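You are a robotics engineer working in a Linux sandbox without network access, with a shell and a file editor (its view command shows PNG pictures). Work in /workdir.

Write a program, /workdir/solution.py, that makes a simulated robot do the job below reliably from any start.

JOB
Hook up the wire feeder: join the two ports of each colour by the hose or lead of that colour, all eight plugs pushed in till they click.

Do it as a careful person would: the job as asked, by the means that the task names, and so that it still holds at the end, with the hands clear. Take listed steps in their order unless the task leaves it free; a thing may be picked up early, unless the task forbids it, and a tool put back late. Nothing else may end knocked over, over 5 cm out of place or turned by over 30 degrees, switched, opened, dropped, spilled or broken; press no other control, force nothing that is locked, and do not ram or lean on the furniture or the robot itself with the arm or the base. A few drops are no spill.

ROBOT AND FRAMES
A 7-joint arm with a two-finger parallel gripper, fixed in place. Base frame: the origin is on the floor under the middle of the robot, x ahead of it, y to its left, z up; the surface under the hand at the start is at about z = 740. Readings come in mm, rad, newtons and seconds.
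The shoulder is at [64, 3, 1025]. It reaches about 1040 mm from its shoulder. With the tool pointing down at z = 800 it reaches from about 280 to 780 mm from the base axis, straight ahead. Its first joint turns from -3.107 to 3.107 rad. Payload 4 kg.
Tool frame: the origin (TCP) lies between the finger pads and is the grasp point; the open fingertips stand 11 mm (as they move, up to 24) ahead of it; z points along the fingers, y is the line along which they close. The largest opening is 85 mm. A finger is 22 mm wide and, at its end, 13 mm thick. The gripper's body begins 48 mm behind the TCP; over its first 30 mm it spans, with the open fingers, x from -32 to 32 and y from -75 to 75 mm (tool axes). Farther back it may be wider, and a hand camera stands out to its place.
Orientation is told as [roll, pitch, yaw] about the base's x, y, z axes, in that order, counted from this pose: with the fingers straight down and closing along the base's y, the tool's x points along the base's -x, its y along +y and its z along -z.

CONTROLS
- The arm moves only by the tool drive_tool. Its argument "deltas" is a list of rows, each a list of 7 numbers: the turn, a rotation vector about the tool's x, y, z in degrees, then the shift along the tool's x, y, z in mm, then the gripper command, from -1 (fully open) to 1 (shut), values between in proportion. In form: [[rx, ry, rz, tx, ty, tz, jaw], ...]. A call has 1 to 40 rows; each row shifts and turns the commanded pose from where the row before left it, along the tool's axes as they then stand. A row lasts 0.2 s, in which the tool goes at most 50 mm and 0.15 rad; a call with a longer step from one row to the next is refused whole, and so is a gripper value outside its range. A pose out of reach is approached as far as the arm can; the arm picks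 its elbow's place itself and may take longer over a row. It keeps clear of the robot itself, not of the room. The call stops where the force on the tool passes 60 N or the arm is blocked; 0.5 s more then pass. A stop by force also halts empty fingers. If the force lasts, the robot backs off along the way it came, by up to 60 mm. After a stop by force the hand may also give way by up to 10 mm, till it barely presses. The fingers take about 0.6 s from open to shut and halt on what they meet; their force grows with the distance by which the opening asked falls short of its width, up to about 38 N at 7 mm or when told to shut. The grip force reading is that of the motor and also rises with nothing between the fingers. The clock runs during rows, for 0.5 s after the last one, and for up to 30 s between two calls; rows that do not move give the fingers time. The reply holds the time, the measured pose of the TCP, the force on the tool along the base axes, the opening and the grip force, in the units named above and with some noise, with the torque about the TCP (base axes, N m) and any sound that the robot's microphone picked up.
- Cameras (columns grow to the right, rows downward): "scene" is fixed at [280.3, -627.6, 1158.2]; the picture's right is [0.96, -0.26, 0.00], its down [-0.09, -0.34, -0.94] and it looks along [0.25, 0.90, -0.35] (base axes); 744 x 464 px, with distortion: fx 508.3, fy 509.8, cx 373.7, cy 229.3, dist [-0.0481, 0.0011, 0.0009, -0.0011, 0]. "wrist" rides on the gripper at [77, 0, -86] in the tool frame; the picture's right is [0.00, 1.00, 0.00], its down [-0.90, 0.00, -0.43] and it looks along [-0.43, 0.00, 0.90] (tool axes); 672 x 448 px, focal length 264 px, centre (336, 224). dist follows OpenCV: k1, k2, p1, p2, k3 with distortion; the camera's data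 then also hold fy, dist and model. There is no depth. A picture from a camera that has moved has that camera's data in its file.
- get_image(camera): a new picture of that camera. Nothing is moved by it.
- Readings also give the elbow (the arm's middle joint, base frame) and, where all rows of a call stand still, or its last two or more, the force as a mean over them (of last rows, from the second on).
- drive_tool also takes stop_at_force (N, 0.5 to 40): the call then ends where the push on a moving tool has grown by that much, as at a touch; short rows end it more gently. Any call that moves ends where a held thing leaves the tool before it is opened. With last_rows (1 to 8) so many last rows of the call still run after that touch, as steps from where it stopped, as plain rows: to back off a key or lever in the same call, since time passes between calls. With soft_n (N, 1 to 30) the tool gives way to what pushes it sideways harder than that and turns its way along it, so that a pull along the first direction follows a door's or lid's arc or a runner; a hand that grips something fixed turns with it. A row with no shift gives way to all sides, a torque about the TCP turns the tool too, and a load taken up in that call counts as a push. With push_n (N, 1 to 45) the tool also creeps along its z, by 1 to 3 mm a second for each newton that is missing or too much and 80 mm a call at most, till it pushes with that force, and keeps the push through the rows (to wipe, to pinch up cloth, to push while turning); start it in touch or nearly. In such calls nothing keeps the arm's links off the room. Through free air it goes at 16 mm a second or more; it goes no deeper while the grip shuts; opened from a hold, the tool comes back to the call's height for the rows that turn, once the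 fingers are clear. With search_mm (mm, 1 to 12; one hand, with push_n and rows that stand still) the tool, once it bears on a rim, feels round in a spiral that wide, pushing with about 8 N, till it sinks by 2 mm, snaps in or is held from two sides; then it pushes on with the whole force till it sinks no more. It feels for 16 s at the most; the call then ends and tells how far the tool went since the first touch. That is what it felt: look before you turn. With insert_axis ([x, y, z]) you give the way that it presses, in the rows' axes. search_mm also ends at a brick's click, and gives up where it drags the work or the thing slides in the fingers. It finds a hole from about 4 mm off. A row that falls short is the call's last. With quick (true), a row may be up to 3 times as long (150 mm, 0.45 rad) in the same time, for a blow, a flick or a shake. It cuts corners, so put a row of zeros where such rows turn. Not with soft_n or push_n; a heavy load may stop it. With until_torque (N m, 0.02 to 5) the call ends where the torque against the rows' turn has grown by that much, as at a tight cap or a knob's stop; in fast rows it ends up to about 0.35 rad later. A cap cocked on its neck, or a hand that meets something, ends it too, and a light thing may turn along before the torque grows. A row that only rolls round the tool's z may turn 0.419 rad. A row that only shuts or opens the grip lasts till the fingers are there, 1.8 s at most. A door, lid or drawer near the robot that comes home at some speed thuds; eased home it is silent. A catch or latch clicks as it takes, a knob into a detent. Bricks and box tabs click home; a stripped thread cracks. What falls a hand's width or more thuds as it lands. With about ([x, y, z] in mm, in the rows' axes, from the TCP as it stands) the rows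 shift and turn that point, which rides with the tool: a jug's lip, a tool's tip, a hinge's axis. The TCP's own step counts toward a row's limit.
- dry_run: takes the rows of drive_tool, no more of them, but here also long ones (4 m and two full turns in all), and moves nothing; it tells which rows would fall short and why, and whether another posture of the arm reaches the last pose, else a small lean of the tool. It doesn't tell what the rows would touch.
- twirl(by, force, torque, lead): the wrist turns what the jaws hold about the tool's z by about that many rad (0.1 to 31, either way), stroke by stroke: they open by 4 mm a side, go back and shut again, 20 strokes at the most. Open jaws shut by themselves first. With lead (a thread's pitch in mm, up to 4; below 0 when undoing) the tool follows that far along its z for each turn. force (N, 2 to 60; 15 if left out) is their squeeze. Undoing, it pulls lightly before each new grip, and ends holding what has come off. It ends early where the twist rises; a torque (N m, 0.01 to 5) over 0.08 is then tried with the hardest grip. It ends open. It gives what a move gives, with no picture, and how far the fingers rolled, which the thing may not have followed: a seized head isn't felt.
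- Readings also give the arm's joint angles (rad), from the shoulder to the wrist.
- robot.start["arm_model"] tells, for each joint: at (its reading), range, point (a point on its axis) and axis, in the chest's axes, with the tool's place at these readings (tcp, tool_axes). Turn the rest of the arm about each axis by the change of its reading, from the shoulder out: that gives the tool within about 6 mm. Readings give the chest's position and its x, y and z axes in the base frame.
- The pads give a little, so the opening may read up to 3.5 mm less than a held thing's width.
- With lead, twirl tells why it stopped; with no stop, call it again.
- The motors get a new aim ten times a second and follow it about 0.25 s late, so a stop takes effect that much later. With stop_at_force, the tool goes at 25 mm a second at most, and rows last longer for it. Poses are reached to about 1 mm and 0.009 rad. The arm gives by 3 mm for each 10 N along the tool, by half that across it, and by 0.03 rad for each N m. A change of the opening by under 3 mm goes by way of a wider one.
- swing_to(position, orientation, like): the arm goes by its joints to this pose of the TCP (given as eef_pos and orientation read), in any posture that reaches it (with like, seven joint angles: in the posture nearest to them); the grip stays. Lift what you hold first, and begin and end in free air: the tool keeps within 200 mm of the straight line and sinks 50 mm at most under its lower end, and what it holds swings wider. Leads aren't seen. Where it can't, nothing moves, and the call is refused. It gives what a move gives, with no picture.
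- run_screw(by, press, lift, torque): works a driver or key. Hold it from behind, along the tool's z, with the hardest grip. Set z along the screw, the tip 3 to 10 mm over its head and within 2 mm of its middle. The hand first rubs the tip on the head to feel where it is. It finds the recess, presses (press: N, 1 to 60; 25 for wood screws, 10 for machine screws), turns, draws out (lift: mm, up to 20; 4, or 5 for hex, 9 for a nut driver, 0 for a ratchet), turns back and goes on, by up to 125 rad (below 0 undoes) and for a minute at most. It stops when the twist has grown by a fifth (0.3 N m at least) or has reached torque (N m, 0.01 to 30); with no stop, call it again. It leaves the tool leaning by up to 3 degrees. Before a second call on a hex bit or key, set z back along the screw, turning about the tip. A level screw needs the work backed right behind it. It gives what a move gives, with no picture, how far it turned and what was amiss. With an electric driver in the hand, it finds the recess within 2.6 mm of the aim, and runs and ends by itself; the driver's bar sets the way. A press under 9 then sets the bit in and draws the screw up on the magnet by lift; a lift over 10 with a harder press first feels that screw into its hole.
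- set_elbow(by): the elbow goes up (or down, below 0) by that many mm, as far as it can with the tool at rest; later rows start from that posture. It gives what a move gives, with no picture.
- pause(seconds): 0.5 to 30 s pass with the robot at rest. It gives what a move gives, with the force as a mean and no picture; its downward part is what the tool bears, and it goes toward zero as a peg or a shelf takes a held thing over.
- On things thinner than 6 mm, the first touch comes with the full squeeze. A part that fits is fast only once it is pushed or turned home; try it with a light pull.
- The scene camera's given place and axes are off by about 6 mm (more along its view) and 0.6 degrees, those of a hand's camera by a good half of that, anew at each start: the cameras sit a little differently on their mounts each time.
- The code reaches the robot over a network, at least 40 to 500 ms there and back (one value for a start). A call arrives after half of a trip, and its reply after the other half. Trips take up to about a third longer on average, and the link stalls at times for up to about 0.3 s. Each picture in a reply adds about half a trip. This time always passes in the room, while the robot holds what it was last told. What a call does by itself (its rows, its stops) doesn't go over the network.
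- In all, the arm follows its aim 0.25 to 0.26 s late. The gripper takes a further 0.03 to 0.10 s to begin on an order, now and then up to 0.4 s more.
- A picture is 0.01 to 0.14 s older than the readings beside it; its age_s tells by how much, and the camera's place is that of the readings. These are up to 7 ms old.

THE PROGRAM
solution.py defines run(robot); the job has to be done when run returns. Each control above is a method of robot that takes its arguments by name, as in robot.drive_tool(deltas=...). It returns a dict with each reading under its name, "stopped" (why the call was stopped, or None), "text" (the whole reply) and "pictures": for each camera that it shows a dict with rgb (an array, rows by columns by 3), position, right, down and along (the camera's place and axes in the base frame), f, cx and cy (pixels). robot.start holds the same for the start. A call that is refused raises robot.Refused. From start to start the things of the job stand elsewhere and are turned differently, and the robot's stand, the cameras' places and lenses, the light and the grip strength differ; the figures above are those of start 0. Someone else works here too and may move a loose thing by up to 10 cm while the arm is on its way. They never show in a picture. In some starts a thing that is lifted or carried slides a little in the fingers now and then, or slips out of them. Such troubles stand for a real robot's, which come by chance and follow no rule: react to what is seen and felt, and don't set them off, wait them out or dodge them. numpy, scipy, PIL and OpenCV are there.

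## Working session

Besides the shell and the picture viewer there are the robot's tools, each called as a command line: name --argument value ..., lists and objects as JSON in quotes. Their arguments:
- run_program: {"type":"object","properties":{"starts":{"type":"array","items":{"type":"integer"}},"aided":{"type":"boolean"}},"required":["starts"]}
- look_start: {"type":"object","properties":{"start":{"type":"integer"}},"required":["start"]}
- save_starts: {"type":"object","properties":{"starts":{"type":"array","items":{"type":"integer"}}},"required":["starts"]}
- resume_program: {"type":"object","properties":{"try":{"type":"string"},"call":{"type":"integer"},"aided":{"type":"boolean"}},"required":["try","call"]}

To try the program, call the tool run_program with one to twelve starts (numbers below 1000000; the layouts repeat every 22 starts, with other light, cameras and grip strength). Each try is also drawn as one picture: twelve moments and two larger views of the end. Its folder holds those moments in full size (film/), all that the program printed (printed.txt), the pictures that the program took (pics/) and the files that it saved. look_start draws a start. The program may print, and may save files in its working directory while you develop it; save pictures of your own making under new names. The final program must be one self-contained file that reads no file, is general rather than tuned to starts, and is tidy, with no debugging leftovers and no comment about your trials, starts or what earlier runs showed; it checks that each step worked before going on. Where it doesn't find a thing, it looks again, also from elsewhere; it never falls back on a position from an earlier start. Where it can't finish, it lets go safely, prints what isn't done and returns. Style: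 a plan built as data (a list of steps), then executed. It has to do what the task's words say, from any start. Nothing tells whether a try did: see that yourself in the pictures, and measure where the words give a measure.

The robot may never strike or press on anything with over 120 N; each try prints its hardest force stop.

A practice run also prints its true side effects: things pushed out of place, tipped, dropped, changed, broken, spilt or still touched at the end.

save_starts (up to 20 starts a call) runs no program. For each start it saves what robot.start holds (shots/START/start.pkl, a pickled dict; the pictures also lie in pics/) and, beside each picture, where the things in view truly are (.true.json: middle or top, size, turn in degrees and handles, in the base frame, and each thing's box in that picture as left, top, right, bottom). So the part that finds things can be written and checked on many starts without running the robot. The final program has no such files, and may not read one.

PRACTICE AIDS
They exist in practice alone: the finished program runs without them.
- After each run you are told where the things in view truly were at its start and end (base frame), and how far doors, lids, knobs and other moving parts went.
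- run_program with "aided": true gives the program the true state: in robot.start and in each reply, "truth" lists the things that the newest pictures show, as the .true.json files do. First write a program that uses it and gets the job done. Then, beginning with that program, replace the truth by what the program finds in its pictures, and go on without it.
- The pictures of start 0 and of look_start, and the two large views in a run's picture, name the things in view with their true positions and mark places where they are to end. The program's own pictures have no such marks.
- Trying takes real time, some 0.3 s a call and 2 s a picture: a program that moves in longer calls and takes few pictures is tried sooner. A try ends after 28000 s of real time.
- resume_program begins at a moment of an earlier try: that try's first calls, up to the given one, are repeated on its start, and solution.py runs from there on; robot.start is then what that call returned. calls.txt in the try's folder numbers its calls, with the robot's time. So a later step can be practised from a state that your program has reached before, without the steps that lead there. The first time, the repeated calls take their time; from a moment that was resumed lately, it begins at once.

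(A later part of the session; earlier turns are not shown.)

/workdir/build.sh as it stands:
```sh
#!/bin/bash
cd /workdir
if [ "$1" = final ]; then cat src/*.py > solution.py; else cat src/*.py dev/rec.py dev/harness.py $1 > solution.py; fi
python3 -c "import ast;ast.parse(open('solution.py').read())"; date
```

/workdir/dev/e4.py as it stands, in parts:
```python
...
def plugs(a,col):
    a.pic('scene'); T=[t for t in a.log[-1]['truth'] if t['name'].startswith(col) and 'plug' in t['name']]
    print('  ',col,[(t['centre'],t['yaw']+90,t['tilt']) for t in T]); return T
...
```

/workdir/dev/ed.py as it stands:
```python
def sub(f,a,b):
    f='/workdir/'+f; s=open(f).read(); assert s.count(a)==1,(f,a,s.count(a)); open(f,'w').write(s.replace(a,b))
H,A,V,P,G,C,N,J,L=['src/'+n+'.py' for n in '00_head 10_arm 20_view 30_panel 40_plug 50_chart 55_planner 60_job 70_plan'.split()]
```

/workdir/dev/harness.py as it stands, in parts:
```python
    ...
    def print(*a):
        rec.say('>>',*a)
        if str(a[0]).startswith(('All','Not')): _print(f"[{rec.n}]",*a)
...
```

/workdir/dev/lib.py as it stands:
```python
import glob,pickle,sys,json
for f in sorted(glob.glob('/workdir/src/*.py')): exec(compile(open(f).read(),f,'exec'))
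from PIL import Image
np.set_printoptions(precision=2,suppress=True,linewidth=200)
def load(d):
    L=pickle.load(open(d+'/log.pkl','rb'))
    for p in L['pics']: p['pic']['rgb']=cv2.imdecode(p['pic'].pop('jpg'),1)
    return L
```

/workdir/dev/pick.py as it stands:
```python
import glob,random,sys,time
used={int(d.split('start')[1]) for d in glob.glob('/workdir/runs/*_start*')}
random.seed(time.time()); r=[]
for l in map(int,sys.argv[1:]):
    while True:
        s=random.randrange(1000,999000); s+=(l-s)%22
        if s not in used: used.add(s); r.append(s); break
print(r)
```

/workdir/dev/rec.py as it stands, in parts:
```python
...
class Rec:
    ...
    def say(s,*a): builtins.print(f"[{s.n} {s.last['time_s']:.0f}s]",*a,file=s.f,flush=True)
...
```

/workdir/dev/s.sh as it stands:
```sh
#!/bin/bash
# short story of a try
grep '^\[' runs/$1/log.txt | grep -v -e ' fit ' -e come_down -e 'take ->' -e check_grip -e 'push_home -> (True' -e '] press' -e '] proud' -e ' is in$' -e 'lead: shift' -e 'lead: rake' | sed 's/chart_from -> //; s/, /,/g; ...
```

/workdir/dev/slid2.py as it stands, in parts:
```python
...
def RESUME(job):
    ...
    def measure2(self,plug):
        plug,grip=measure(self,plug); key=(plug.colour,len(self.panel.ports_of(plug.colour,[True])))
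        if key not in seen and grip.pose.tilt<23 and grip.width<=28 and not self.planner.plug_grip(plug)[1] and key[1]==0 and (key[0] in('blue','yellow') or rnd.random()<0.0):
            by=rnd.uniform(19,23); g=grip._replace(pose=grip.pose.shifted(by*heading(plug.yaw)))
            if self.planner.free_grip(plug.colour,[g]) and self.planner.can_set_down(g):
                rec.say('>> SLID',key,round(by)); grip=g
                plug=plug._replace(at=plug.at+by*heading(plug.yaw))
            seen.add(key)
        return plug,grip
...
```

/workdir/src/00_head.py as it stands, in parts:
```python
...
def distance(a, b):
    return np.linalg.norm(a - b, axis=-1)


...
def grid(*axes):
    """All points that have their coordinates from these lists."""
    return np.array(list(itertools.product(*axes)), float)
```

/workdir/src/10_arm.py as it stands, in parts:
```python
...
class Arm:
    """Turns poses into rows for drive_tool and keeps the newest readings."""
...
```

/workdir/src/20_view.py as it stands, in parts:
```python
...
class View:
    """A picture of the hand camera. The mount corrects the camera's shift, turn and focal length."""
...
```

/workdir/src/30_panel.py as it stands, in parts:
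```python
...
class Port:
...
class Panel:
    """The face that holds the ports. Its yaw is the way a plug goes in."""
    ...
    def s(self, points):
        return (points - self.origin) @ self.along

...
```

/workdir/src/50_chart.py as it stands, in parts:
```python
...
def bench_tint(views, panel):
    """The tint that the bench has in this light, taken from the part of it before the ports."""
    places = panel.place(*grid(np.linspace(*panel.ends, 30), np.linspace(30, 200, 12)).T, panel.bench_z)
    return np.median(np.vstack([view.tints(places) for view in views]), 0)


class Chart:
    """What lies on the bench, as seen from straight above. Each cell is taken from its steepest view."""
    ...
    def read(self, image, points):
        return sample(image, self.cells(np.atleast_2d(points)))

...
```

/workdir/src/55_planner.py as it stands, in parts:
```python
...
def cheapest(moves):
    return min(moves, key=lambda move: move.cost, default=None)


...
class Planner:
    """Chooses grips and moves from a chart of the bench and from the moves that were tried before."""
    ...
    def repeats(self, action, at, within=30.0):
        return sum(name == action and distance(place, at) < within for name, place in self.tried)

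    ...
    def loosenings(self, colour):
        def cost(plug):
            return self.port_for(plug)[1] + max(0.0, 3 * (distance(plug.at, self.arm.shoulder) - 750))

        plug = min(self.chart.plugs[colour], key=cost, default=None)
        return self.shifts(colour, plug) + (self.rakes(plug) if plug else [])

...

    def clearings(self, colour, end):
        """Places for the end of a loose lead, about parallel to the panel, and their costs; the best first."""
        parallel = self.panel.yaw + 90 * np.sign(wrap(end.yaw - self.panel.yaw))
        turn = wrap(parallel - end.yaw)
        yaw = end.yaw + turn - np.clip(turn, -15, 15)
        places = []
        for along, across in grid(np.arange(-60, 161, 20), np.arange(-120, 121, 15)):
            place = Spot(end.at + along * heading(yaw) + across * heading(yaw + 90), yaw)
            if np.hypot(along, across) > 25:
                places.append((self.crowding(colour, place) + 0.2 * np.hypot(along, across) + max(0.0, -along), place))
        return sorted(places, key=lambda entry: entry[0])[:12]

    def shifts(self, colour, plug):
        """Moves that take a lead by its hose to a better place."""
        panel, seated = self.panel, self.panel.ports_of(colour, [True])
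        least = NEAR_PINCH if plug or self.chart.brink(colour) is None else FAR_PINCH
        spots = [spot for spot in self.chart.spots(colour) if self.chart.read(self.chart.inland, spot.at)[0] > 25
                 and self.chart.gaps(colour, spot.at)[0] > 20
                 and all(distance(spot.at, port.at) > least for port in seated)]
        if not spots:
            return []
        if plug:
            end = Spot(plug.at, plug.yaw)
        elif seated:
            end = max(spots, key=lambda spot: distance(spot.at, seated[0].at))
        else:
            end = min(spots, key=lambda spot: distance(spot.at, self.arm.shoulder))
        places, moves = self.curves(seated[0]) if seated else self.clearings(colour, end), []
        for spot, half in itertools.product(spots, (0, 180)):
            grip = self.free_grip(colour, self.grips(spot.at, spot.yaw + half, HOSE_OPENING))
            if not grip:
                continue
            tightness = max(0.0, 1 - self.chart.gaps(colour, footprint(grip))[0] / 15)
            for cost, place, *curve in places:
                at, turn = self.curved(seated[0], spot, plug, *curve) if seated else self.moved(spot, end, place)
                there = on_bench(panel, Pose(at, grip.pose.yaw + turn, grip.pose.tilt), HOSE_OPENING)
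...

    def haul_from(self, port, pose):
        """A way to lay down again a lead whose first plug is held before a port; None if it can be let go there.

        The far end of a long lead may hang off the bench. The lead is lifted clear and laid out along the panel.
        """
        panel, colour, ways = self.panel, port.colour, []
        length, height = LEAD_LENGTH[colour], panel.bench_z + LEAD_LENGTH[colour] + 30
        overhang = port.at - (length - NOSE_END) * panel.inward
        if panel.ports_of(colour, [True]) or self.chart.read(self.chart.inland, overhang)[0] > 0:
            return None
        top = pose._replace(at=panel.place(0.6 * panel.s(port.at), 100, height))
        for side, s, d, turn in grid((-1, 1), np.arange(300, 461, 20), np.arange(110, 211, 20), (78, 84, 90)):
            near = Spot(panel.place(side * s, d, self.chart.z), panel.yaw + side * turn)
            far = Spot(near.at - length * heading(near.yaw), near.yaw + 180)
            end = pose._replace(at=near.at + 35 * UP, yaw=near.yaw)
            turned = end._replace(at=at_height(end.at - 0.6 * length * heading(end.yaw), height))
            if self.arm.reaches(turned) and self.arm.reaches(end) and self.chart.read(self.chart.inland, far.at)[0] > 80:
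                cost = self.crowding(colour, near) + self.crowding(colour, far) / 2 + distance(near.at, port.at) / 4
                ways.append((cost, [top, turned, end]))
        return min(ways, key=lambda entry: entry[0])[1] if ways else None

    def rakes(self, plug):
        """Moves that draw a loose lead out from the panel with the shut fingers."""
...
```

run_program --starts '[501992,310576,131899,931517,983355,388036,827823,14144]' --aided true

```text
start 501992: the program ran to its end; ended at 954 s after 406 calls; force stops 0; side effects: none; picture: runs/056_start501992/film.png
truly, at the start (base frame, mm): red water hose middle [627.0, 449.0, 744.0]; red hose plug middle [666.0, 607.0, 749.0], turned -12.0 degrees; red hose plug middle [597.0, 290.0, 749.0], turned 168.0 degrees; blue water hose middle [511.0, 471.0, 744.0]; blue hose plug middle [521.0, 664.0, 749.0], turned 2.0 degrees; blue hose plug middle [533.0, 279.0, 749.0], turned -178.0 degrees; green gas hose middle [575.0, -6.0, 744.0]; green hose plug middle [571.0, 157.0, 749.0], turned 3.0 degrees; green hose plug middle [588.0, -168.0, 749.0], turned -177.0 degrees; yellow control lead middle [444.0, -7.0, 744.0]; yellow plug middle [502.0, 177.0, 749.0], turned -13.0 degrees; yellow plug middle [418.0, -198.0, 749.0], turned 167.0 degrees
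truly, at the end (base frame, mm): red water hose middle [547.0, 325.0, 770.0]; red hose plug middle [638.0, 365.0, 780.0], turned -90.0 degrees; red hose plug middle [637.0, 287.0, 779.0], turned -90.0 degrees; blue water hose middle [541.0, 325.0, 767.0]; blue hose plug middle [637.0, 424.0, 780.0], turned -88.0 degrees; blue hose plug middle [638.0, 229.0, 780.0], turned -90.0 degrees; green gas hose middle [546.0, 79.0, 770.0]; green hose plug middle [637.0, 113.0, 780.0], turned -90.0 degrees; green hose plug middle [637.0, 40.0, 780.0], turned -90.0 degrees; yellow control lead middle [542.0, 66.0, 780.0]; yellow plug middle [637.0, -40.0, 780.0], turned -91.0 degrees; yellow plug middle [637.0, 171.0, 780.0], turned -91.0 degrees
[406] All eight plugs are in.

start 310576: the program ran to its end; ended at 987 s after 466 calls; force stops 0; side effects: none; picture: runs/056_start310576/film.png
truly, at the start (base frame, mm): red water hose middle [593.0, 437.0, 744.0]; red hose plug middle [575.0, 599.0, 749.0], turned 8.0 degrees; red hose plug middle [620.0, 277.0, 749.0], turned -172.0 degrees; blue water hose middle [502.0, 466.0, 744.0]; blue hose plug middle [488.0, 659.0, 749.0], turned 9.0 degrees; blue hose plug middle [547.0, 278.0, 749.0], turned -171.0 degrees; green gas hose middle [628.0, -33.0, 744.0]; green hose plug middle [625.0, 129.0, 749.0], turned 3.0 degrees; green hose plug middle [639.0, -195.0, 749.0], turned -178.0 degrees; yellow control lead middle [430.0, -35.0, 744.0]; yellow plug middle [461.0, 155.0, 749.0], turned -5.0 degrees; yellow plug middle [430.0, -229.0, 749.0], turned 175.0 degrees
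truly, at the end (base frame, mm): red water hose middle [547.0, 326.0, 769.0]; red hose plug middle [637.0, 365.0, 780.0], turned -90.0 degrees; red hose plug middle [637.0, 287.0, 779.0], turned -89.0 degrees; blue water hose middle [541.0, 327.0, 766.0]; blue hose plug middle [637.0, 425.0, 780.0], turned -90.0 degrees; blue hose plug middle [637.0, 229.0, 780.0], turned -91.0 degrees; green gas hose middle [547.0, 79.0, 768.0]; green hose plug middle [637.0, 113.0, 780.0], turned -90.0 degrees; green hose plug middle [637.0, 40.0, 780.0], turned -90.0 degrees; yellow control lead middle [543.0, 66.0, 771.0]; yellow plug middle [637.0, -40.0, 780.0], turned -90.0 degrees; yellow plug middle [637.0, 171.0, 780.0], turned -90.0 degrees
[466] All eight plugs are in.

start 131899: the program ran to its end; ended at 846 s after 345 calls; force stops 0; side effects: none; picture: runs/056_start131899/film.png
truly, at the start (base frame, mm): red water hose middle [577.0, 449.0, 744.0]; red hose plug middle [574.0, 612.0, 749.0], turned 3.0 degrees; red hose plug middle [589.0, 287.0, 749.0], turned -177.0 degrees; blue water hose middle [474.0, 436.0, 744.0]; blue hose plug middle [435.0, 625.0, 749.0], turned 17.0 degrees; blue hose plug middle [544.0, 256.0, 749.0], turned -164.0 degrees; green gas hose middle [620.0, -65.0, 744.0]; green hose plug middle [608.0, 97.0, 749.0], turned 6.0 degrees; green hose plug middle [641.0, -226.0, 749.0], turned -174.0 degrees; yellow control lead middle [472.0, 80.0, 744.0]; yellow plug middle [436.0, 270.0, 749.0], turned 16.0 degrees; yellow plug middle [539.0, -101.0, 749.0], turned -164.0 degrees
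truly, at the end (base frame, mm): red water hose middle [547.0, 325.0, 772.0]; red hose plug middle [638.0, 365.0, 780.0], turned -90.0 degrees; red hose plug middle [638.0, 287.0, 780.0], turned -90.0 degrees; blue water hose middle [539.0, 326.0, 778.0]; blue hose plug middle [638.0, 229.0, 780.0], turned -90.0 degrees; blue hose plug middle [638.0, 425.0, 780.0], turned -90.0 degrees; green gas hose middle [547.0, 78.0, 770.0]; green hose plug middle [638.0, 113.0, 780.0], turned -90.0 degrees; green hose plug middle [637.0, 40.0, 780.0], turned -90.0 degrees; yellow control lead middle [542.0, 66.0, 778.0]; yellow plug middle [637.0, -40.0, 780.0], turned -90.0 degrees; yellow plug middle [638.0, 171.0, 780.0], turned -90.0 degrees
[345] All eight plugs are in.

start 931517: the program ran to its end; ended at 863 s after 410 calls; force stops 0; side effects: none; picture: runs/056_start931517/film.png
truly, at the start (base frame, mm): red water hose middle [602.0, 356.0, 744.0]; red hose plug middle [596.0, 519.0, 749.0], turned 4.0 degrees; red hose plug middle [618.0, 194.0, 749.0], turned -176.0 degrees; blue water hose middle [457.0, 349.0, 744.0]; blue hose plug middle [476.0, 541.0, 749.0], turned -1.0 degrees; blue hose plug middle [470.0, 156.0, 749.0], turned 179.0 degrees; green gas hose middle [597.0, -48.0, 744.0]; green hose plug middle [619.0, 113.0, 749.0], turned -6.0 degrees; green hose plug middle [583.0, -210.0, 749.0], turned 174.0 degrees; yellow control lead middle [514.0, 24.0, 744.0]; yellow plug middle [549.0, 214.0, 749.0], turned -5.0 degrees; yellow plug middle [512.0, -169.0, 749.0], turned 174.0 degrees
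truly, at the end (base frame, mm): red water hose middle [547.0, 325.0, 769.0]; red hose plug middle [637.0, 365.0, 780.0], turned -90.0 degrees; red hose plug middle [637.0, 287.0, 780.0], turned -90.0 degrees; blue water hose middle [540.0, 325.0, 772.0]; blue hose plug middle [637.0, 229.0, 780.0], turned -89.0 degrees; blue hose plug middle [637.0, 425.0, 780.0], turned -90.0 degrees; green gas hose middle [546.0, 79.0, 769.0]; green hose plug middle [637.0, 113.0, 780.0], turned -91.0 degrees; green hose plug middle [637.0, 40.0, 780.0], turned -89.0 degrees; yellow control lead middle [542.0, 65.0, 786.0]; yellow plug middle [637.0, -40.0, 780.0], turned -90.0 degrees; yellow plug middle [637.0, 171.0, 780.0], turned -90.0 degrees
[410] All eight plugs are in.

start 983355: the program ran to its end; ended at 1965 s after 918 calls; force stops 0; side effects: none; picture: runs/056_start983355/film.png
truly, at the start (base frame, mm): red water hose middle [358.0, 461.0, 744.0]; red hose plug middle [278.0, 602.0, 749.0], turned 31.0 degrees; red hose plug middle [446.0, 324.0, 749.0], turned -149.0 degrees; blue water hose middle [273.0, 317.0, 744.0]; blue hose plug middle [146.0, 462.0, 749.0], turned 46.0 degrees; blue hose plug middle [423.0, 195.0, 749.0], turned -134.0 degrees; green gas hose middle [633.0, 147.0, 744.0]; green hose plug middle [506.0, 249.0, 749.0], turned 53.0 degrees; green hose plug middle [765.0, 52.0, 749.0], turned -127.0 degrees; yellow control lead middle [566.0, 2.0, 744.0]; yellow plug middle [411.0, 118.0, 749.0], turned 58.0 degrees; yellow plug middle [737.0, -87.0, 749.0], turned -122.0 degrees
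truly, at the end (base frame, mm): red water hose middle [367.0, 336.0, 771.0]; red hose plug middle [405.0, 426.0, 780.0], turned -45.0 degrees; red hose plug middle [460.0, 371.0, 780.0], turned -45.0 degrees; blue water hose middle [363.0, 331.0, 767.0]; blue hose plug middle [362.0, 468.0, 780.0], turned -45.0 degrees; blue hose plug middle [501.0, 330.0, 780.0], turned -46.0 degrees; green gas hose middle [549.0, 155.0, 770.0]; green hose plug middle [583.0, 248.0, 780.0], turned -45.0 degrees; green hose plug middle [635.0, 196.0, 780.0], turned -45.0 degrees; yellow control lead middle [546.0, 149.0, 771.0]; yellow plug middle [691.0, 140.0, 780.0], turned -46.0 degrees; yellow plug middle [542.0, 289.0, 780.0], turned -44.0 degrees
[918] All eight plugs are in.

start 388036: the program ran to its end; ended at 882 s after 417 calls; force stops 0; side effects: none; picture: runs/056_start388036/film.png
truly, at the start (base frame, mm): red water hose middle [627.0, 300.0, 744.0]; red hose plug middle [643.0, 461.0, 749.0], turned -1.0 degrees; red hose plug middle [585.0, 143.0, 749.0], turned 160.0 degrees; blue water hose middle [542.0, 497.0, 744.0]; blue hose plug middle [587.0, 685.0, 749.0], turned -8.0 degrees; blue hose plug middle [533.0, 304.0, 749.0], turned 177.0 degrees; green gas hose middle [515.0, 43.0, 744.0]; green hose plug middle [483.0, 203.0, 749.0], turned 13.0 degrees; green hose plug middle [556.0, -114.0, 749.0], turned -167.0 degrees; yellow control lead middle [442.0, 25.0, 744.0]; yellow plug middle [413.0, 216.0, 749.0], turned 13.0 degrees; yellow plug middle [503.0, -158.0, 749.0], turned -167.0 degrees
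truly, at the end (base frame, mm): red water hose middle [547.0, 325.0, 769.0]; red hose plug middle [637.0, 365.0, 780.0], turned -90.0 degrees; red hose plug middle [638.0, 287.0, 780.0], turned -89.0 degrees; blue water hose middle [541.0, 327.0, 786.0]; blue hose plug middle [638.0, 425.0, 780.0], turned 90.0 degrees; blue hose plug middle [638.0, 229.0, 780.0], turned 90.0 degrees; green gas hose middle [546.0, 78.0, 770.0]; green hose plug middle [637.0, 113.0, 780.0], turned -90.0 degrees; green hose plug middle [637.0, 40.0, 780.0], turned -89.0 degrees; yellow control lead middle [542.0, 66.0, 781.0]; yellow plug middle [637.0, -40.0, 780.0], turned -91.0 degrees; yellow plug middle [637.0, 171.0, 780.0], turned -90.0 degrees
[417] All eight plugs are in.

start 827823: the program ran to its end; ended at 834 s after 357 calls; force stops 0; side effects: none; picture: runs/056_start827823/film.png
truly, at the start (base frame, mm): red water hose middle [572.0, 444.0, 744.0]; red hose plug middle [617.0, 600.0, 749.0], turned -14.0 degrees; red hose plug middle [536.0, 285.0, 749.0], turned 166.0 degrees; blue water hose middle [404.0, 374.0, 744.0]; blue hose plug middle [436.0, 565.0, 749.0], turned -5.0 degrees; blue hose plug middle [405.0, 181.0, 749.0], turned 175.0 degrees; green gas hose middle [537.0, -53.0, 744.0]; green hose plug middle [564.0, 107.0, 749.0], turned -8.0 degrees; green hose plug middle [519.0, -215.0, 749.0], turned 172.0 degrees; yellow control lead middle [430.0, -37.0, 744.0]; yellow plug middle [485.0, 148.0, 749.0], turned -12.0 degrees; yellow plug middle [406.0, -229.0, 749.0], turned 168.0 degrees
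truly, at the end (base frame, mm): red water hose middle [497.0, 324.0, 771.0]; red hose plug middle [588.0, 365.0, 780.0], turned -90.0 degrees; red hose plug middle [588.0, 287.0, 780.0], turned -90.0 degrees; blue water hose middle [489.0, 326.0, 777.0]; blue hose plug middle [588.0, 229.0, 780.0], turned -90.0 degrees; blue hose plug middle [588.0, 425.0, 780.0], turned -91.0 degrees; green gas hose middle [497.0, 78.0, 768.0]; green hose plug middle [588.0, 113.0, 780.0], turned -90.0 degrees; green hose plug middle [587.0, 40.0, 780.0], turned -90.0 degrees; yellow control lead middle [493.0, 66.0, 771.0]; yellow plug middle [587.0, -40.0, 780.0], turned -90.0 degrees; yellow plug middle [587.0, 171.0, 780.0], turned -90.0 degrees
[357] All eight plugs are in.

start 14144: the program ran to its end; ended at 771 s after 301 calls; force stops 0; side effects: none; picture: runs/056_start14144/film.png
truly, at the start (base frame, mm): red water hose middle [436.0, 331.0, 744.0]; red hose plug middle [474.0, 489.0, 749.0], turned -12.0 degrees; red hose plug middle [407.0, 171.0, 749.0], turned 168.0 degrees; blue water hose middle [543.0, 443.0, 744.0]; blue hose plug middle [584.0, 632.0, 749.0], turned -7.0 degrees; blue hose plug middle [534.0, 250.0, 749.0], turned 173.0 degrees; green gas hose middle [464.0, 111.0, 744.0]; green hose plug middle [439.0, 271.0, 749.0], turned 11.0 degrees; green hose plug middle [499.0, -48.0, 749.0], turned -169.0 degrees; yellow control lead middle [521.0, 54.0, 744.0]; yellow plug middle [487.0, 244.0, 749.0], turned 15.0 degrees; yellow plug middle [587.0, -128.0, 749.0], turned -165.0 degrees
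truly, at the end (base frame, mm): red water hose middle [497.0, 376.0, 770.0]; red hose plug middle [588.0, 415.0, 780.0], turned -90.0 degrees; red hose plug middle [588.0, 337.0, 780.0], turned -89.0 degrees; blue water hose middle [491.0, 377.0, 765.0]; blue hose plug middle [587.0, 475.0, 779.0], turned -90.0 degrees; blue hose plug middle [588.0, 279.0, 780.0], turned -90.0 degrees; green gas hose middle [497.0, 128.0, 769.0]; green hose plug middle [587.0, 163.0, 780.0], turned -90.0 degrees; green hose plug middle [588.0, 90.0, 780.0], turned -90.0 degrees; yellow control lead middle [493.0, 117.0, 772.0]; yellow plug middle [587.0, 10.0, 780.0], turned -90.0 degrees; yellow plug middle [588.0, 221.0, 780.0], turned -90.0 degrees
[301] All eight plugs are in.
```

```bash
cd /workdir && for d in runs/056_*; do echo "== ${d#runs/056_start} thud=$(grep -c thud $d/log.txt)"; grep '>>' $d/log.txt | grep -v "Not done\|All eight\|sit well\|ANEW\|SLID" | sed 's/^\[\([0-9]*\) [0-9]*s\] >>/\1/; s/, /,/g; s/\.[0-9]*,/,/g; s/\.[0-9]*)/)/g; s/connect: the //; s/\(HAUL [a-z]*\) \(\[[^]]*\]\).*=>/\1 \2 =>/' | cut -c1-130 | uniq -f1 -c | head -14; done | head -64; grep HAUL runs/056_start501992/log.txt | sed 's/, /,/g; s/\.[0-9]*,/,/g' | cut -c1-300
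```

```text
== 131899 thud=0
      1 56 RESCUE red plug_in 200 (614,60,749)
      1 90 green plug does not lie as it was charted
      1 191 HAUL yellow [(-28,74,778,0),(-262,289,749,-106)] => [(-307,135,749,-82),(69,181,749,95)]
      1 280 HAUL blue [(90,352,610,147),(30,75,780,0)] => [(-84,216,749,-99),(285,135,749,74)]
== 14144 thud=0
      1 232 HAUL yellow [(-28,75,779,1),(-128,352,619,-148)] => [(-305,137,749,-76),(63,218,749,97)]
== 310576 thud=0
      1 255 HAUL yellow [(-29,75,780,1),(-88,354,607,-140)] => [(-285,172,749,-83),(91,203,749,91)]
      1 328 connect: something is under the fingers beside the blue plug
      1 370 HAUL blue [(226,74,778,0),(-26,175,749,-72)] => [(288,133,749,79),(-78,228,749,-111)]
== 388036 thud=0
      1 121 hand or the lead has snagged
      1 233 HAUL blue [(226,63,780,-180)] => [(360,114,749,-99),(-36,165,749,84)]
      1 327 HAUL yellow [(-27,75,779,0),(-86,347,610,-136)] => [(-281,124,749,-72),(90,206,749,98)]
== 501992 thud=0
      1 220 HAUL yellow [(-28,77,780,0),(-62,352,602,-141)] => [(-307,139,749,-74),(64,211,749,97)]
      1 315 connect: something is under the fingers beside the blue plug
== 827823 thud=0
      1 192 HAUL yellow [(-27,76,780,1),(-117,350,614,-143)] => [(-327,136,749,-79),(12,270,749,116)]
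      1 289 HAUL blue [(291,241,749,97),(30,74,779,-2)] => [(-85,212,749,-98),(285,139,749,73)]
== 931517 thud=0
      1 247 HAUL yellow [(-29,77,779,1),(-289,251,749,-96)] => [(-361,111,749,-85),(15,117,749,84)]
      1 342 HAUL blue [(53,348,604,142),(30,77,779,-1)] => [(-81,236,749,-106),(280,135,749,73)]
== 983355 thud=0
      4 152 red lead does not come to lie where its plug can be gripped
      1 722 HAUL blue [(226,77,781,1)] => [(341,113,749,85),(-27,200,749,-115)]
      1 835 HAUL yellow [(-28,75,779,0)] => [(-286,134,749,-70),(66,258,749,110)]
      1 908 inspect: a plug stood proud of its port
[220 533s] >> HAUL yellow [(-28,77,780,0),(-62,352,602,-141)] [(-17,116,1133,0),(-4,242,810,168)] [(-82,181,1132,-77),(24,191,805,91)] [(-306,131,766,-78),(66,205,749,95)] => [(-307,139,749,-74),(64,211,749,97)]
```

```bash
cd /workdir && dev/s.sh 056_start983355 200 | grep -v "order\|measure\|hold ->" | cut -c1-150 | sed 's/ b\[.*//' | head -70
```

```text
[27 61s] r[(72,55,-102),(379,-21,72)] g[(-347,24,-78),(-39,66,96)]
[27 61s] plug_in ('red',(379,-21,749),'->',(166,0,780))
[57 132s] r[(-51,63,-60)] g[(-359,132,-102),(-51,90,84)]
[57 132s] shift ('red',(54,125,766),100,22.0,'->',(74,145,766),83)
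[77 172s] r[(-44,118,-72)] g[(-362,125,-96),(-53,135,108)]
[77 172s] shift ('red',(105,146,766),69,22.0,'->',(76,125,766),94)
[98 213s] r[(-63,106,-78)] g[(-364,120,-90),(-52,135,96)]
[98 213s] shift ('red',(89,132,766),-99,22.0,'->',(113,155,766),-126)
[118 256s] r[(-37,130,-72)] g[(-364,123,-90),(-54,144,102)]
[118 256s] shift ('red',(119,151,766),64,22.0,'->',(88,143,766),74)
[140 297s] r[(-62,125,-84)] g[(-364,123,-90),(-54,144,102)]
[140 297s] shift ('red',(101,135,766),-103,22.0,'->',(121,157,766),-134)
[152 326s] >> connect: the red lead does not come to lie where its plug can be gripped
[160 339s] r[(-34,131,-72)] g[(-364,122,-90),(-54,147,102)]
[160 339s] shift ('red',(127,151,766),46,22.0,'->',(92,142,766),72)
[182 381s] r[(-60,127,-84)] g[(-364,121,-90),(-53,146,102)]
[182 381s] shift ('red',(95,140,766),-101,22.0,'->',(79,125,766),-82)
[204 423s] r[(-59,124,-78)] g[(-364,121,-90),(-52,145,102)]
[204 423s] shift ('red',(103,138,766),-101,22.0,'->',(87,125,766),-87)
[226 466s] r[(-60,123,-78)] g[(-364,119,-90),(-53,143,96)]
[226 466s] shift ('red',(99,138,766),-100,22.0,'->',(85,125,766),-90)
[248 507s] r[(-58,119,-78)] g[(-364,112,-84),(-53,139,96)]
[248 507s] shift ('red',(92,139,766),-98,22.0,'->',(107,159,766),-124)
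[268 550s] r[(-36,120,-72)] g[(-363,112,-84),(-52,140,96)]
[268 550s] shift ('red',(126,147,766),-109,22.0,'->',(87,130,766),-110)
[282 581s] >> connect: the red lead does not come to lie where its plug can be gripped
[290 594s] r[(-72,124,-84)] g[(-361,114,-84),(-51,141,96)]
[290 594s] shift ('red',(77,130,766),-102,22.0,'->',(99,153,766),-114)
[310 635s] r[(-43,126,-72)] g[(-357,117,-90),(-47,146,102)]
[310 635s] shift ('red',(117,147,766),-106,22.0,'->',(94,141,766),-103)
[330 676s] r[(-56,127,-84)] g[(-357,114,-84),(-46,146,96)]
[330 676s] shift ('red',(101,142,766),-102,22.0,'->',(120,165,766),-137)
[350 718s] r[(-28,133,-72)] g[(-359,124,-90),(-47,148,102)]
[350 718s] shift ('red',(127,157,766),59,22.0,'->',(84,144,766),77)
[371 761s] r[(-67,130,-84)] g[(-357,124,-90),(-44,148,102)]
[371 761s] shift ('red',(84,136,766),-102,22.0,'->',(106,160,766),-123)
[393 804s] r[(-39,130,-72)] g[(-355,124,-90),(-45,149,102)]
[393 804s] shift ('red',(114,152,766),71,22.0,'->',(73,124,766),96)
[406 834s] >> connect: the red lead does not come to lie where its plug can be gripped
[414 847s] r[(-56,128,-84)] g[(-355,124,-90),(-44,150,102)]
[414 847s] shift ('red',(105,142,766),-101,22.0,'->',(83,125,766),-85)
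[436 889s] r[(-56,129,-84)] g[(-355,124,-90),(-44,149,102)]
[436 889s] shift ('red',(113,141,766),-102,22.0,'->',(121,156,766),-134)
[458 932s] r[(-37,132,-72)] g[(-355,124,-90),(-45,150,102)]
[458 932s] shift ('red',(123,152,766),60,22.0,'->',(88,143,766),75)
[480 975s] r[(-66,133,-84)] g[(-355,124,-90),(-44,152,102)]
[480 975s] shift ('red',(92,136,766),-100,22.0,'->',(103,151,766),-116)
[502 1018s] r[(-49,131,-78)] g[(-353,124,-90),(-42,151,102)]
[502 1018s] shift ('red',(114,145,766),-105,22.0,'->',(84,125,766),-90)
[523 1059s] r[(-55,130,-84)] g[(-354,125,-90),(-43,149,96)]
[523 1059s] shift ('red',(106,143,766),-102,22.0,'->',(83,131,766),-110)
[535 1088s] >> connect: the red lead does not come to lie where its plug can be gripped
[543 1100s] r[(-58,130,-84)] g[(-353,124,-90),(-44,152,102)]
[543 1100s] shift ('red',(104,141,766),-101,22.0,'->',(122,163,766),-138)
[565 1145s] r[(-33,134,-72)] g[(-353,125,-90),(-44,153,102)]
[565 1145s] shift ('red',(122,157,766),68,22.0,'->',(93,156,766),65)
[587 1186s] r[(-53,131,-78)] g[(-354,124,-90),(-43,152,102)]
[587 1186s] shift ('red',(101,146,766),-104,22.0,'->',(75,124,766),-79)
[608 1228s] r[(-56,118,-78)] g[(-353,124,-90),(-44,152,102)]
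[608 1228s] plug_in ('red',(-56,118,749),'->',(88,0,780))
[634 1287s] g[(-352,124,-90),(-42,154,102)]
[634 1287s] plug_in ('green',(-352,124,749),'->',(-159,0,780))
[662 1349s] g[(61,168,96)]
[662 1349s] plug_in ('green',(61,168,749),'->',(-86,0,780))
[691 1417s]
[691 1417s] plug_in ('blue',(351,157,749),'->',(226,0,780))
[695 1426s] >> SLID ('blue',0) 22
[705 1453s] >> connect: the blue plug does not sit well in the fingers
[722 1515s] >> HAUL blue [(226,77,781.0,1)] [(136,115,1136.0,1),(152,212,810.4,168)] [(115,135,1134.0,85),(16,163,808.4,-108)] [(341,113,765.9,85),(-2
[730 1528s]
```

```bash
cd /workdir && python3 - <<'E'
import glob,re,collections
H=collections.Counter(); n=0
for f in sorted(glob.glob('runs/0[45]*/log.txt')):
    r=int(f[5:8])
    if r<44 or r==51: continue
    n+=1; L=open(f).read().split('\n'); seq=[]; last=None; cur=0; col=None; first=None
    for l in L:
        if 'chart_from ->' in l: last=l.split('-> ')[1]
        m=re.search(r"\] (plug_in|shift|rake) \('?(\w+)",l)
        if m:
            if m.group(1)=='shift':
                cur+=1; col=m.group(2)
                if cur==3: first=last
            elif m.group(1)=='plug_in':
                if cur: H[cur]+=1
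                if cur>=4: print(f[5:-8],int(f[14:-8])%22,col,cur,first.replace(', ',',')[:150])
                cur=0
print(n,sorted(H.items()))
E
```

```text
046_start309506 10 red 4 r[(311,160,90)] b[(349,174,90),(-26,183,-90)] y[(-366,156,-84),(1,223,102)]
049_start863524 2 red 4 r[(-53,158,-90)] b[(456,163,96),(87,105,-78)] y[(-422,222,-96),(-50,192,84)]
050_start294555 19 green 4 g[] y[(-427,81,-84),(-53,115,96)]
050_start877007 21 red 4 r[(-55,127,-78)] g[(-369,14,-72),(-82,141,120)] b[(370,172,90),(-4,176,-84)] y[(-426,142,-78),(-63,226,102)]
055_start931517 15 green 4 g[(-306,170,-96)] b[(-38,181,-90),(336,176,90)] y[(51,122,78),(-315,191,-102)]
055_start983355 21 red 4 r[(-46,111,-66)] g[(-380,5,-66),(-84,115,108)] b[(369,173,90),(-4,165,-90)] y[(-426,142,-78),(-63,226,102)]
056_start983355 21 red 26 r[(-63,106,-78)] g[(-364,120,-90),(-52,135,96)] b[(370,172,90),(-4,163,-84)] y[(-427,143,-72),(-63,226,102)]
68 [(1, 94), (2, 22), (3, 5), (4, 6), (26, 1)]
```

```bash
cd /workdir && cp -r src dev/src_056 && python3 - <<'E'
exec(open('dev/ed.py').read())
sub(N,"(self.rakes(plug) if plug else [])","(self.rakes(plug) + self.removals(plug) if plug else [])")
sub(N,'''    def clearings(self, colour, end):''','''    def clearings(self, colour, end, least_pull):''')
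sub(N,"grid(np.arange(-60, 161, 20), np.arange(-120, 121, 15))","grid(np.arange(least_pull, 161, 20), np.arange(-120, 121, 15))")
sub(N,'''    def shifts(self, colour, plug):''','''    def shifts(self, colour, plug, least_pull=-60):''')
sub(N,"self.clearings(colour, end), []","self.clearings(colour, end, least_pull), []")
sub(N,'''    def haul_from(self''','''    def removals(self, plug):
        """Moves that draw a loose lead away by its far end, from a plug that two shifts have not got clear of it."""
        moves = []
        for colour, ends in self.chart.plugs.items():
            if colour != plug.colour and len(ends) == 2 and self.repeats("lay", plug.at, 120.0) > 1:
                near, far = sorted(ends, key=lambda end: distance(end.at, plug.at))
                if distance(near.at, plug.at) < 70:
                    moves += self.shifts(colour, far, least_pull=100)
        return moves

    def haul_from(self''')
E
cat dev/charts.py; sed -n 1,30p dev/q26.py
```

```text
# usage: charts.py run_dir i j k ... : draws the surveys
exec(open('dev/t3.py').read().split("if __name__")[0])
d=sys.argv[1]; L=load(d); P=Panel(L['yaw'],[Port(c,a) for c,a in L['ports']])
P.bench_tint=bench_tint([View(p["pic"],L["mount"],85) for p in L["pics"][:6]],P); ims=[]; print([(i,L['pics'][n-1]['n']) for i,(n,*t) in enumerate(L['charts'])])
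for i in map(int,sys.argv[2:]):
    n,tk,k=L['charts'][i]
    for p,t in zip(P.ports,tk): p.taken=t
    C=Chart(P,[View(p['pic'],L['mount'],p['reading']['opening']) for p in L['pics'][n-k:n]])
    im=np.ascontiguousarray(draw(C)[20:,100:-20]); cv2.putText(im,f"{i} call {L['pics'][n-1]['n']}",(5,15),0,.5,(255,255,255)); ims.append(im)
while len(ims)%2: ims.append(0*ims[0])
if ims: Image.fromarray(np.vstack([np.hstack(ims[i:i+2]) for i in range(0,len(ims),2)])).save('v/m.png')
import os,re
os.environ['OMP_NUM_THREADS']='1'
exec(open('dev/t3.py').read().split("if __name__")[0])
class R: pass
r=R(); r.start=pickle.load(open(sorted(glob.glob('shots/*/start.pkl'))[0],'rb'))
for d in sys.argv[1:]:
    L=load(d); P=Panel(L['yaw'],[Port(c,a) for c,a in L['ports']]); P.bench_tint=bench_tint([View(p["pic"],L["mount"],85) for p in L["pics"][:6]],P)
    sd=lambda a:(round(float(P.s(a))),round(float(P.d(a))))
    log=open(d+'/log.txt').read(); seen=set()
    for m in re.finditer(r"\[(\d+) \d+s\] plug_in \('(\w+)', \((-?\d+), (-?\d+), [^)]*\), '->', \((-?\d+)",log):
        call,c=int(m[1]),m[2]
        if c in seen: continue
        seen.add(c)
        if abs(int(m[3])-int(m[5]))<110: continue
        n,tk,k=[x for x in L['charts'] if L['pics'][x[0]-1]['n']<=call][-1]
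        for p,t in zip(P.ports,tk): p.taken=t
        C=Chart(P,[View(p['pic'],L['mount'],p['reading']['opening']) for p in L['pics'][n-k:n]]); pl=Planner(Arm(r),C,[])
        mv=pl.next_move(c)
        if mv and (mv.action!='plug_in' or abs(sd(mv.at)[0]-int(m[3]))>30 or mv.cost>450):
            print('L%d'%(int(d.split('start')[1])%22),d[5:],c,(m[3],m[4]),'now',mv.action,round(mv.cost),sd(mv.at),'goal',mv.goal is not None and sd(mv.goal),[sd(p.at) for p in C.plugs[c]])
```

```bash
cd /workdir && cat > dev/q27.py <<'E'
import os,re
os.environ['OMP_NUM_THREADS']='1'
exec(open('dev/t3.py').read().split("if __name__")[0])
class R: pass
r=R(); r.start=pickle.load(open(sorted(glob.glob('shots/*/start.pkl'))[0],'rb'))
for d,c,calls in (('runs/056_start983355','red',(98,140,248)),('runs/055_start983355','red',None),('runs/050_start877007','red',None),('runs/049_start863524','red',None),('runs/055_start931517','green',None)):
    L=load(d); P=Panel(L['yaw'],[Port(c,a) for c,a in L['ports']]); P.bench_tint=bench_tint([View(p["pic"],L["mount"],85) for p in L["pics"][:6]],P)
    sd=lambda a:(round(float(P.s(a))),round(float(P.d(a))))
    log=open(d+'/log.txt').read()
    calls=calls or [int(m[1]) for m in re.finditer(r"\[(\d+) \d+s\] shift \('%s'"%c,log)][2:4]
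    for call in calls:
        n,tk,k=[x for x in L['charts'] if L['pics'][x[0]-1]['n']<=call][-1]
        for p,t in zip(P.ports,tk): p.taken=t
        C=Chart(P,[View(p['pic'],L['mount'],p['reading']['opening']) for p in L['pics'][n-k:n]])
        if not C.plugs[c]: continue
        p=C.plugs[c][0]; pl=Planner(Arm(r),C,[('lay',p.at+[30,0,0])]*2)
        own=cheapest(pl.shifts(c,p)); mv=cheapest(pl.removals(p))
        print(d[5:],call,sd(p.at),'own',own and round(own.cost),'removal',mv and (mv.arguments[0],round(mv.cost),sd(mv.at),'->',sd(mv.arguments[3].at),sd(mv.goal)))
E
python3 dev/q27.py
```

```text
056_start983355 98 (-63, 106) own 780 removal ('green', 509, (-327, 120), '->', (-422, 75), (-464, 75))
056_start983355 140 (-62, 125) own 767 removal ('green', 512, (-327, 123), '->', (-422, 78), (-464, 78))
056_start983355 248 (-58, 119) own 778 removal ('green', 508, (-327, 116), '->', (-418, 77), (-460, 71))
055_start983355 100 (-46, 111) own 799 removal ('blue', 509, (330, 172), '->', (426, 173), (469, 173))
055_start983355 122 (-57, 106) own 735 removal ('green', 819, (-345, 20), '->', (-469, 105), (-507, 95))
050_start877007 117 (-55, 127) own 714 removal ('green', 546, (-335, 26), '->', (-453, 102), (-493, 90))
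050_start877007 139 (-58, 119) own 692 removal ('green', 546, (-334, 27), '->', (-453, 102), (-492, 90))
049_start863524 165 (-53, 158) own 627 removal ('yellow', 508, (-386, 220), '->', (-482, 215), (-524, 217))
049_start863524 184 (-39, 211) own 570 removal ('yellow', 507, (-385, 219), '->', (-481, 214), (-523, 217))
055_start931517 180 (-306, 170) own 607 removal ('yellow', 526, (14, 132), '->', (175, 144), (217, 133))
055_start931517 201 (-307, 171) own 613 removal ('yellow', 529, (12, 133), '->', (173, 145), (217, 133))
```

```bash
cd /workdir && python3 - <<'E'
exec(open('dev/ed.py').read())
sub(N,"if distance(near.at, plug.at) < 70:","if distance(near.at, plug.at) < 55:")
t=open('dev/slid2.py').read().replace("rnd.uniform(19,23)","rnd.uniform(6.5,11.5)")
t+='''    _rem=Planner.removals
    def removals(s,p):
        r=_rem(s,p)
        if r: m=cheapest(r); rec.say('>> REMOVAL offered',m.arguments[0],round(m.cost))
        return r
    Planner.removals=removals
'''
open('dev/slid3.py','w').write(t)
E
./build.sh dev/slid3.py; python3 dev/pick.py 21 21 21 21 21 2 2 15 18 9
```

```text
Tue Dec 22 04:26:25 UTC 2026
[311343, 354221, 176571, 172721, 600203, 773478, 401414, 687229, 747204, 149477]
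```

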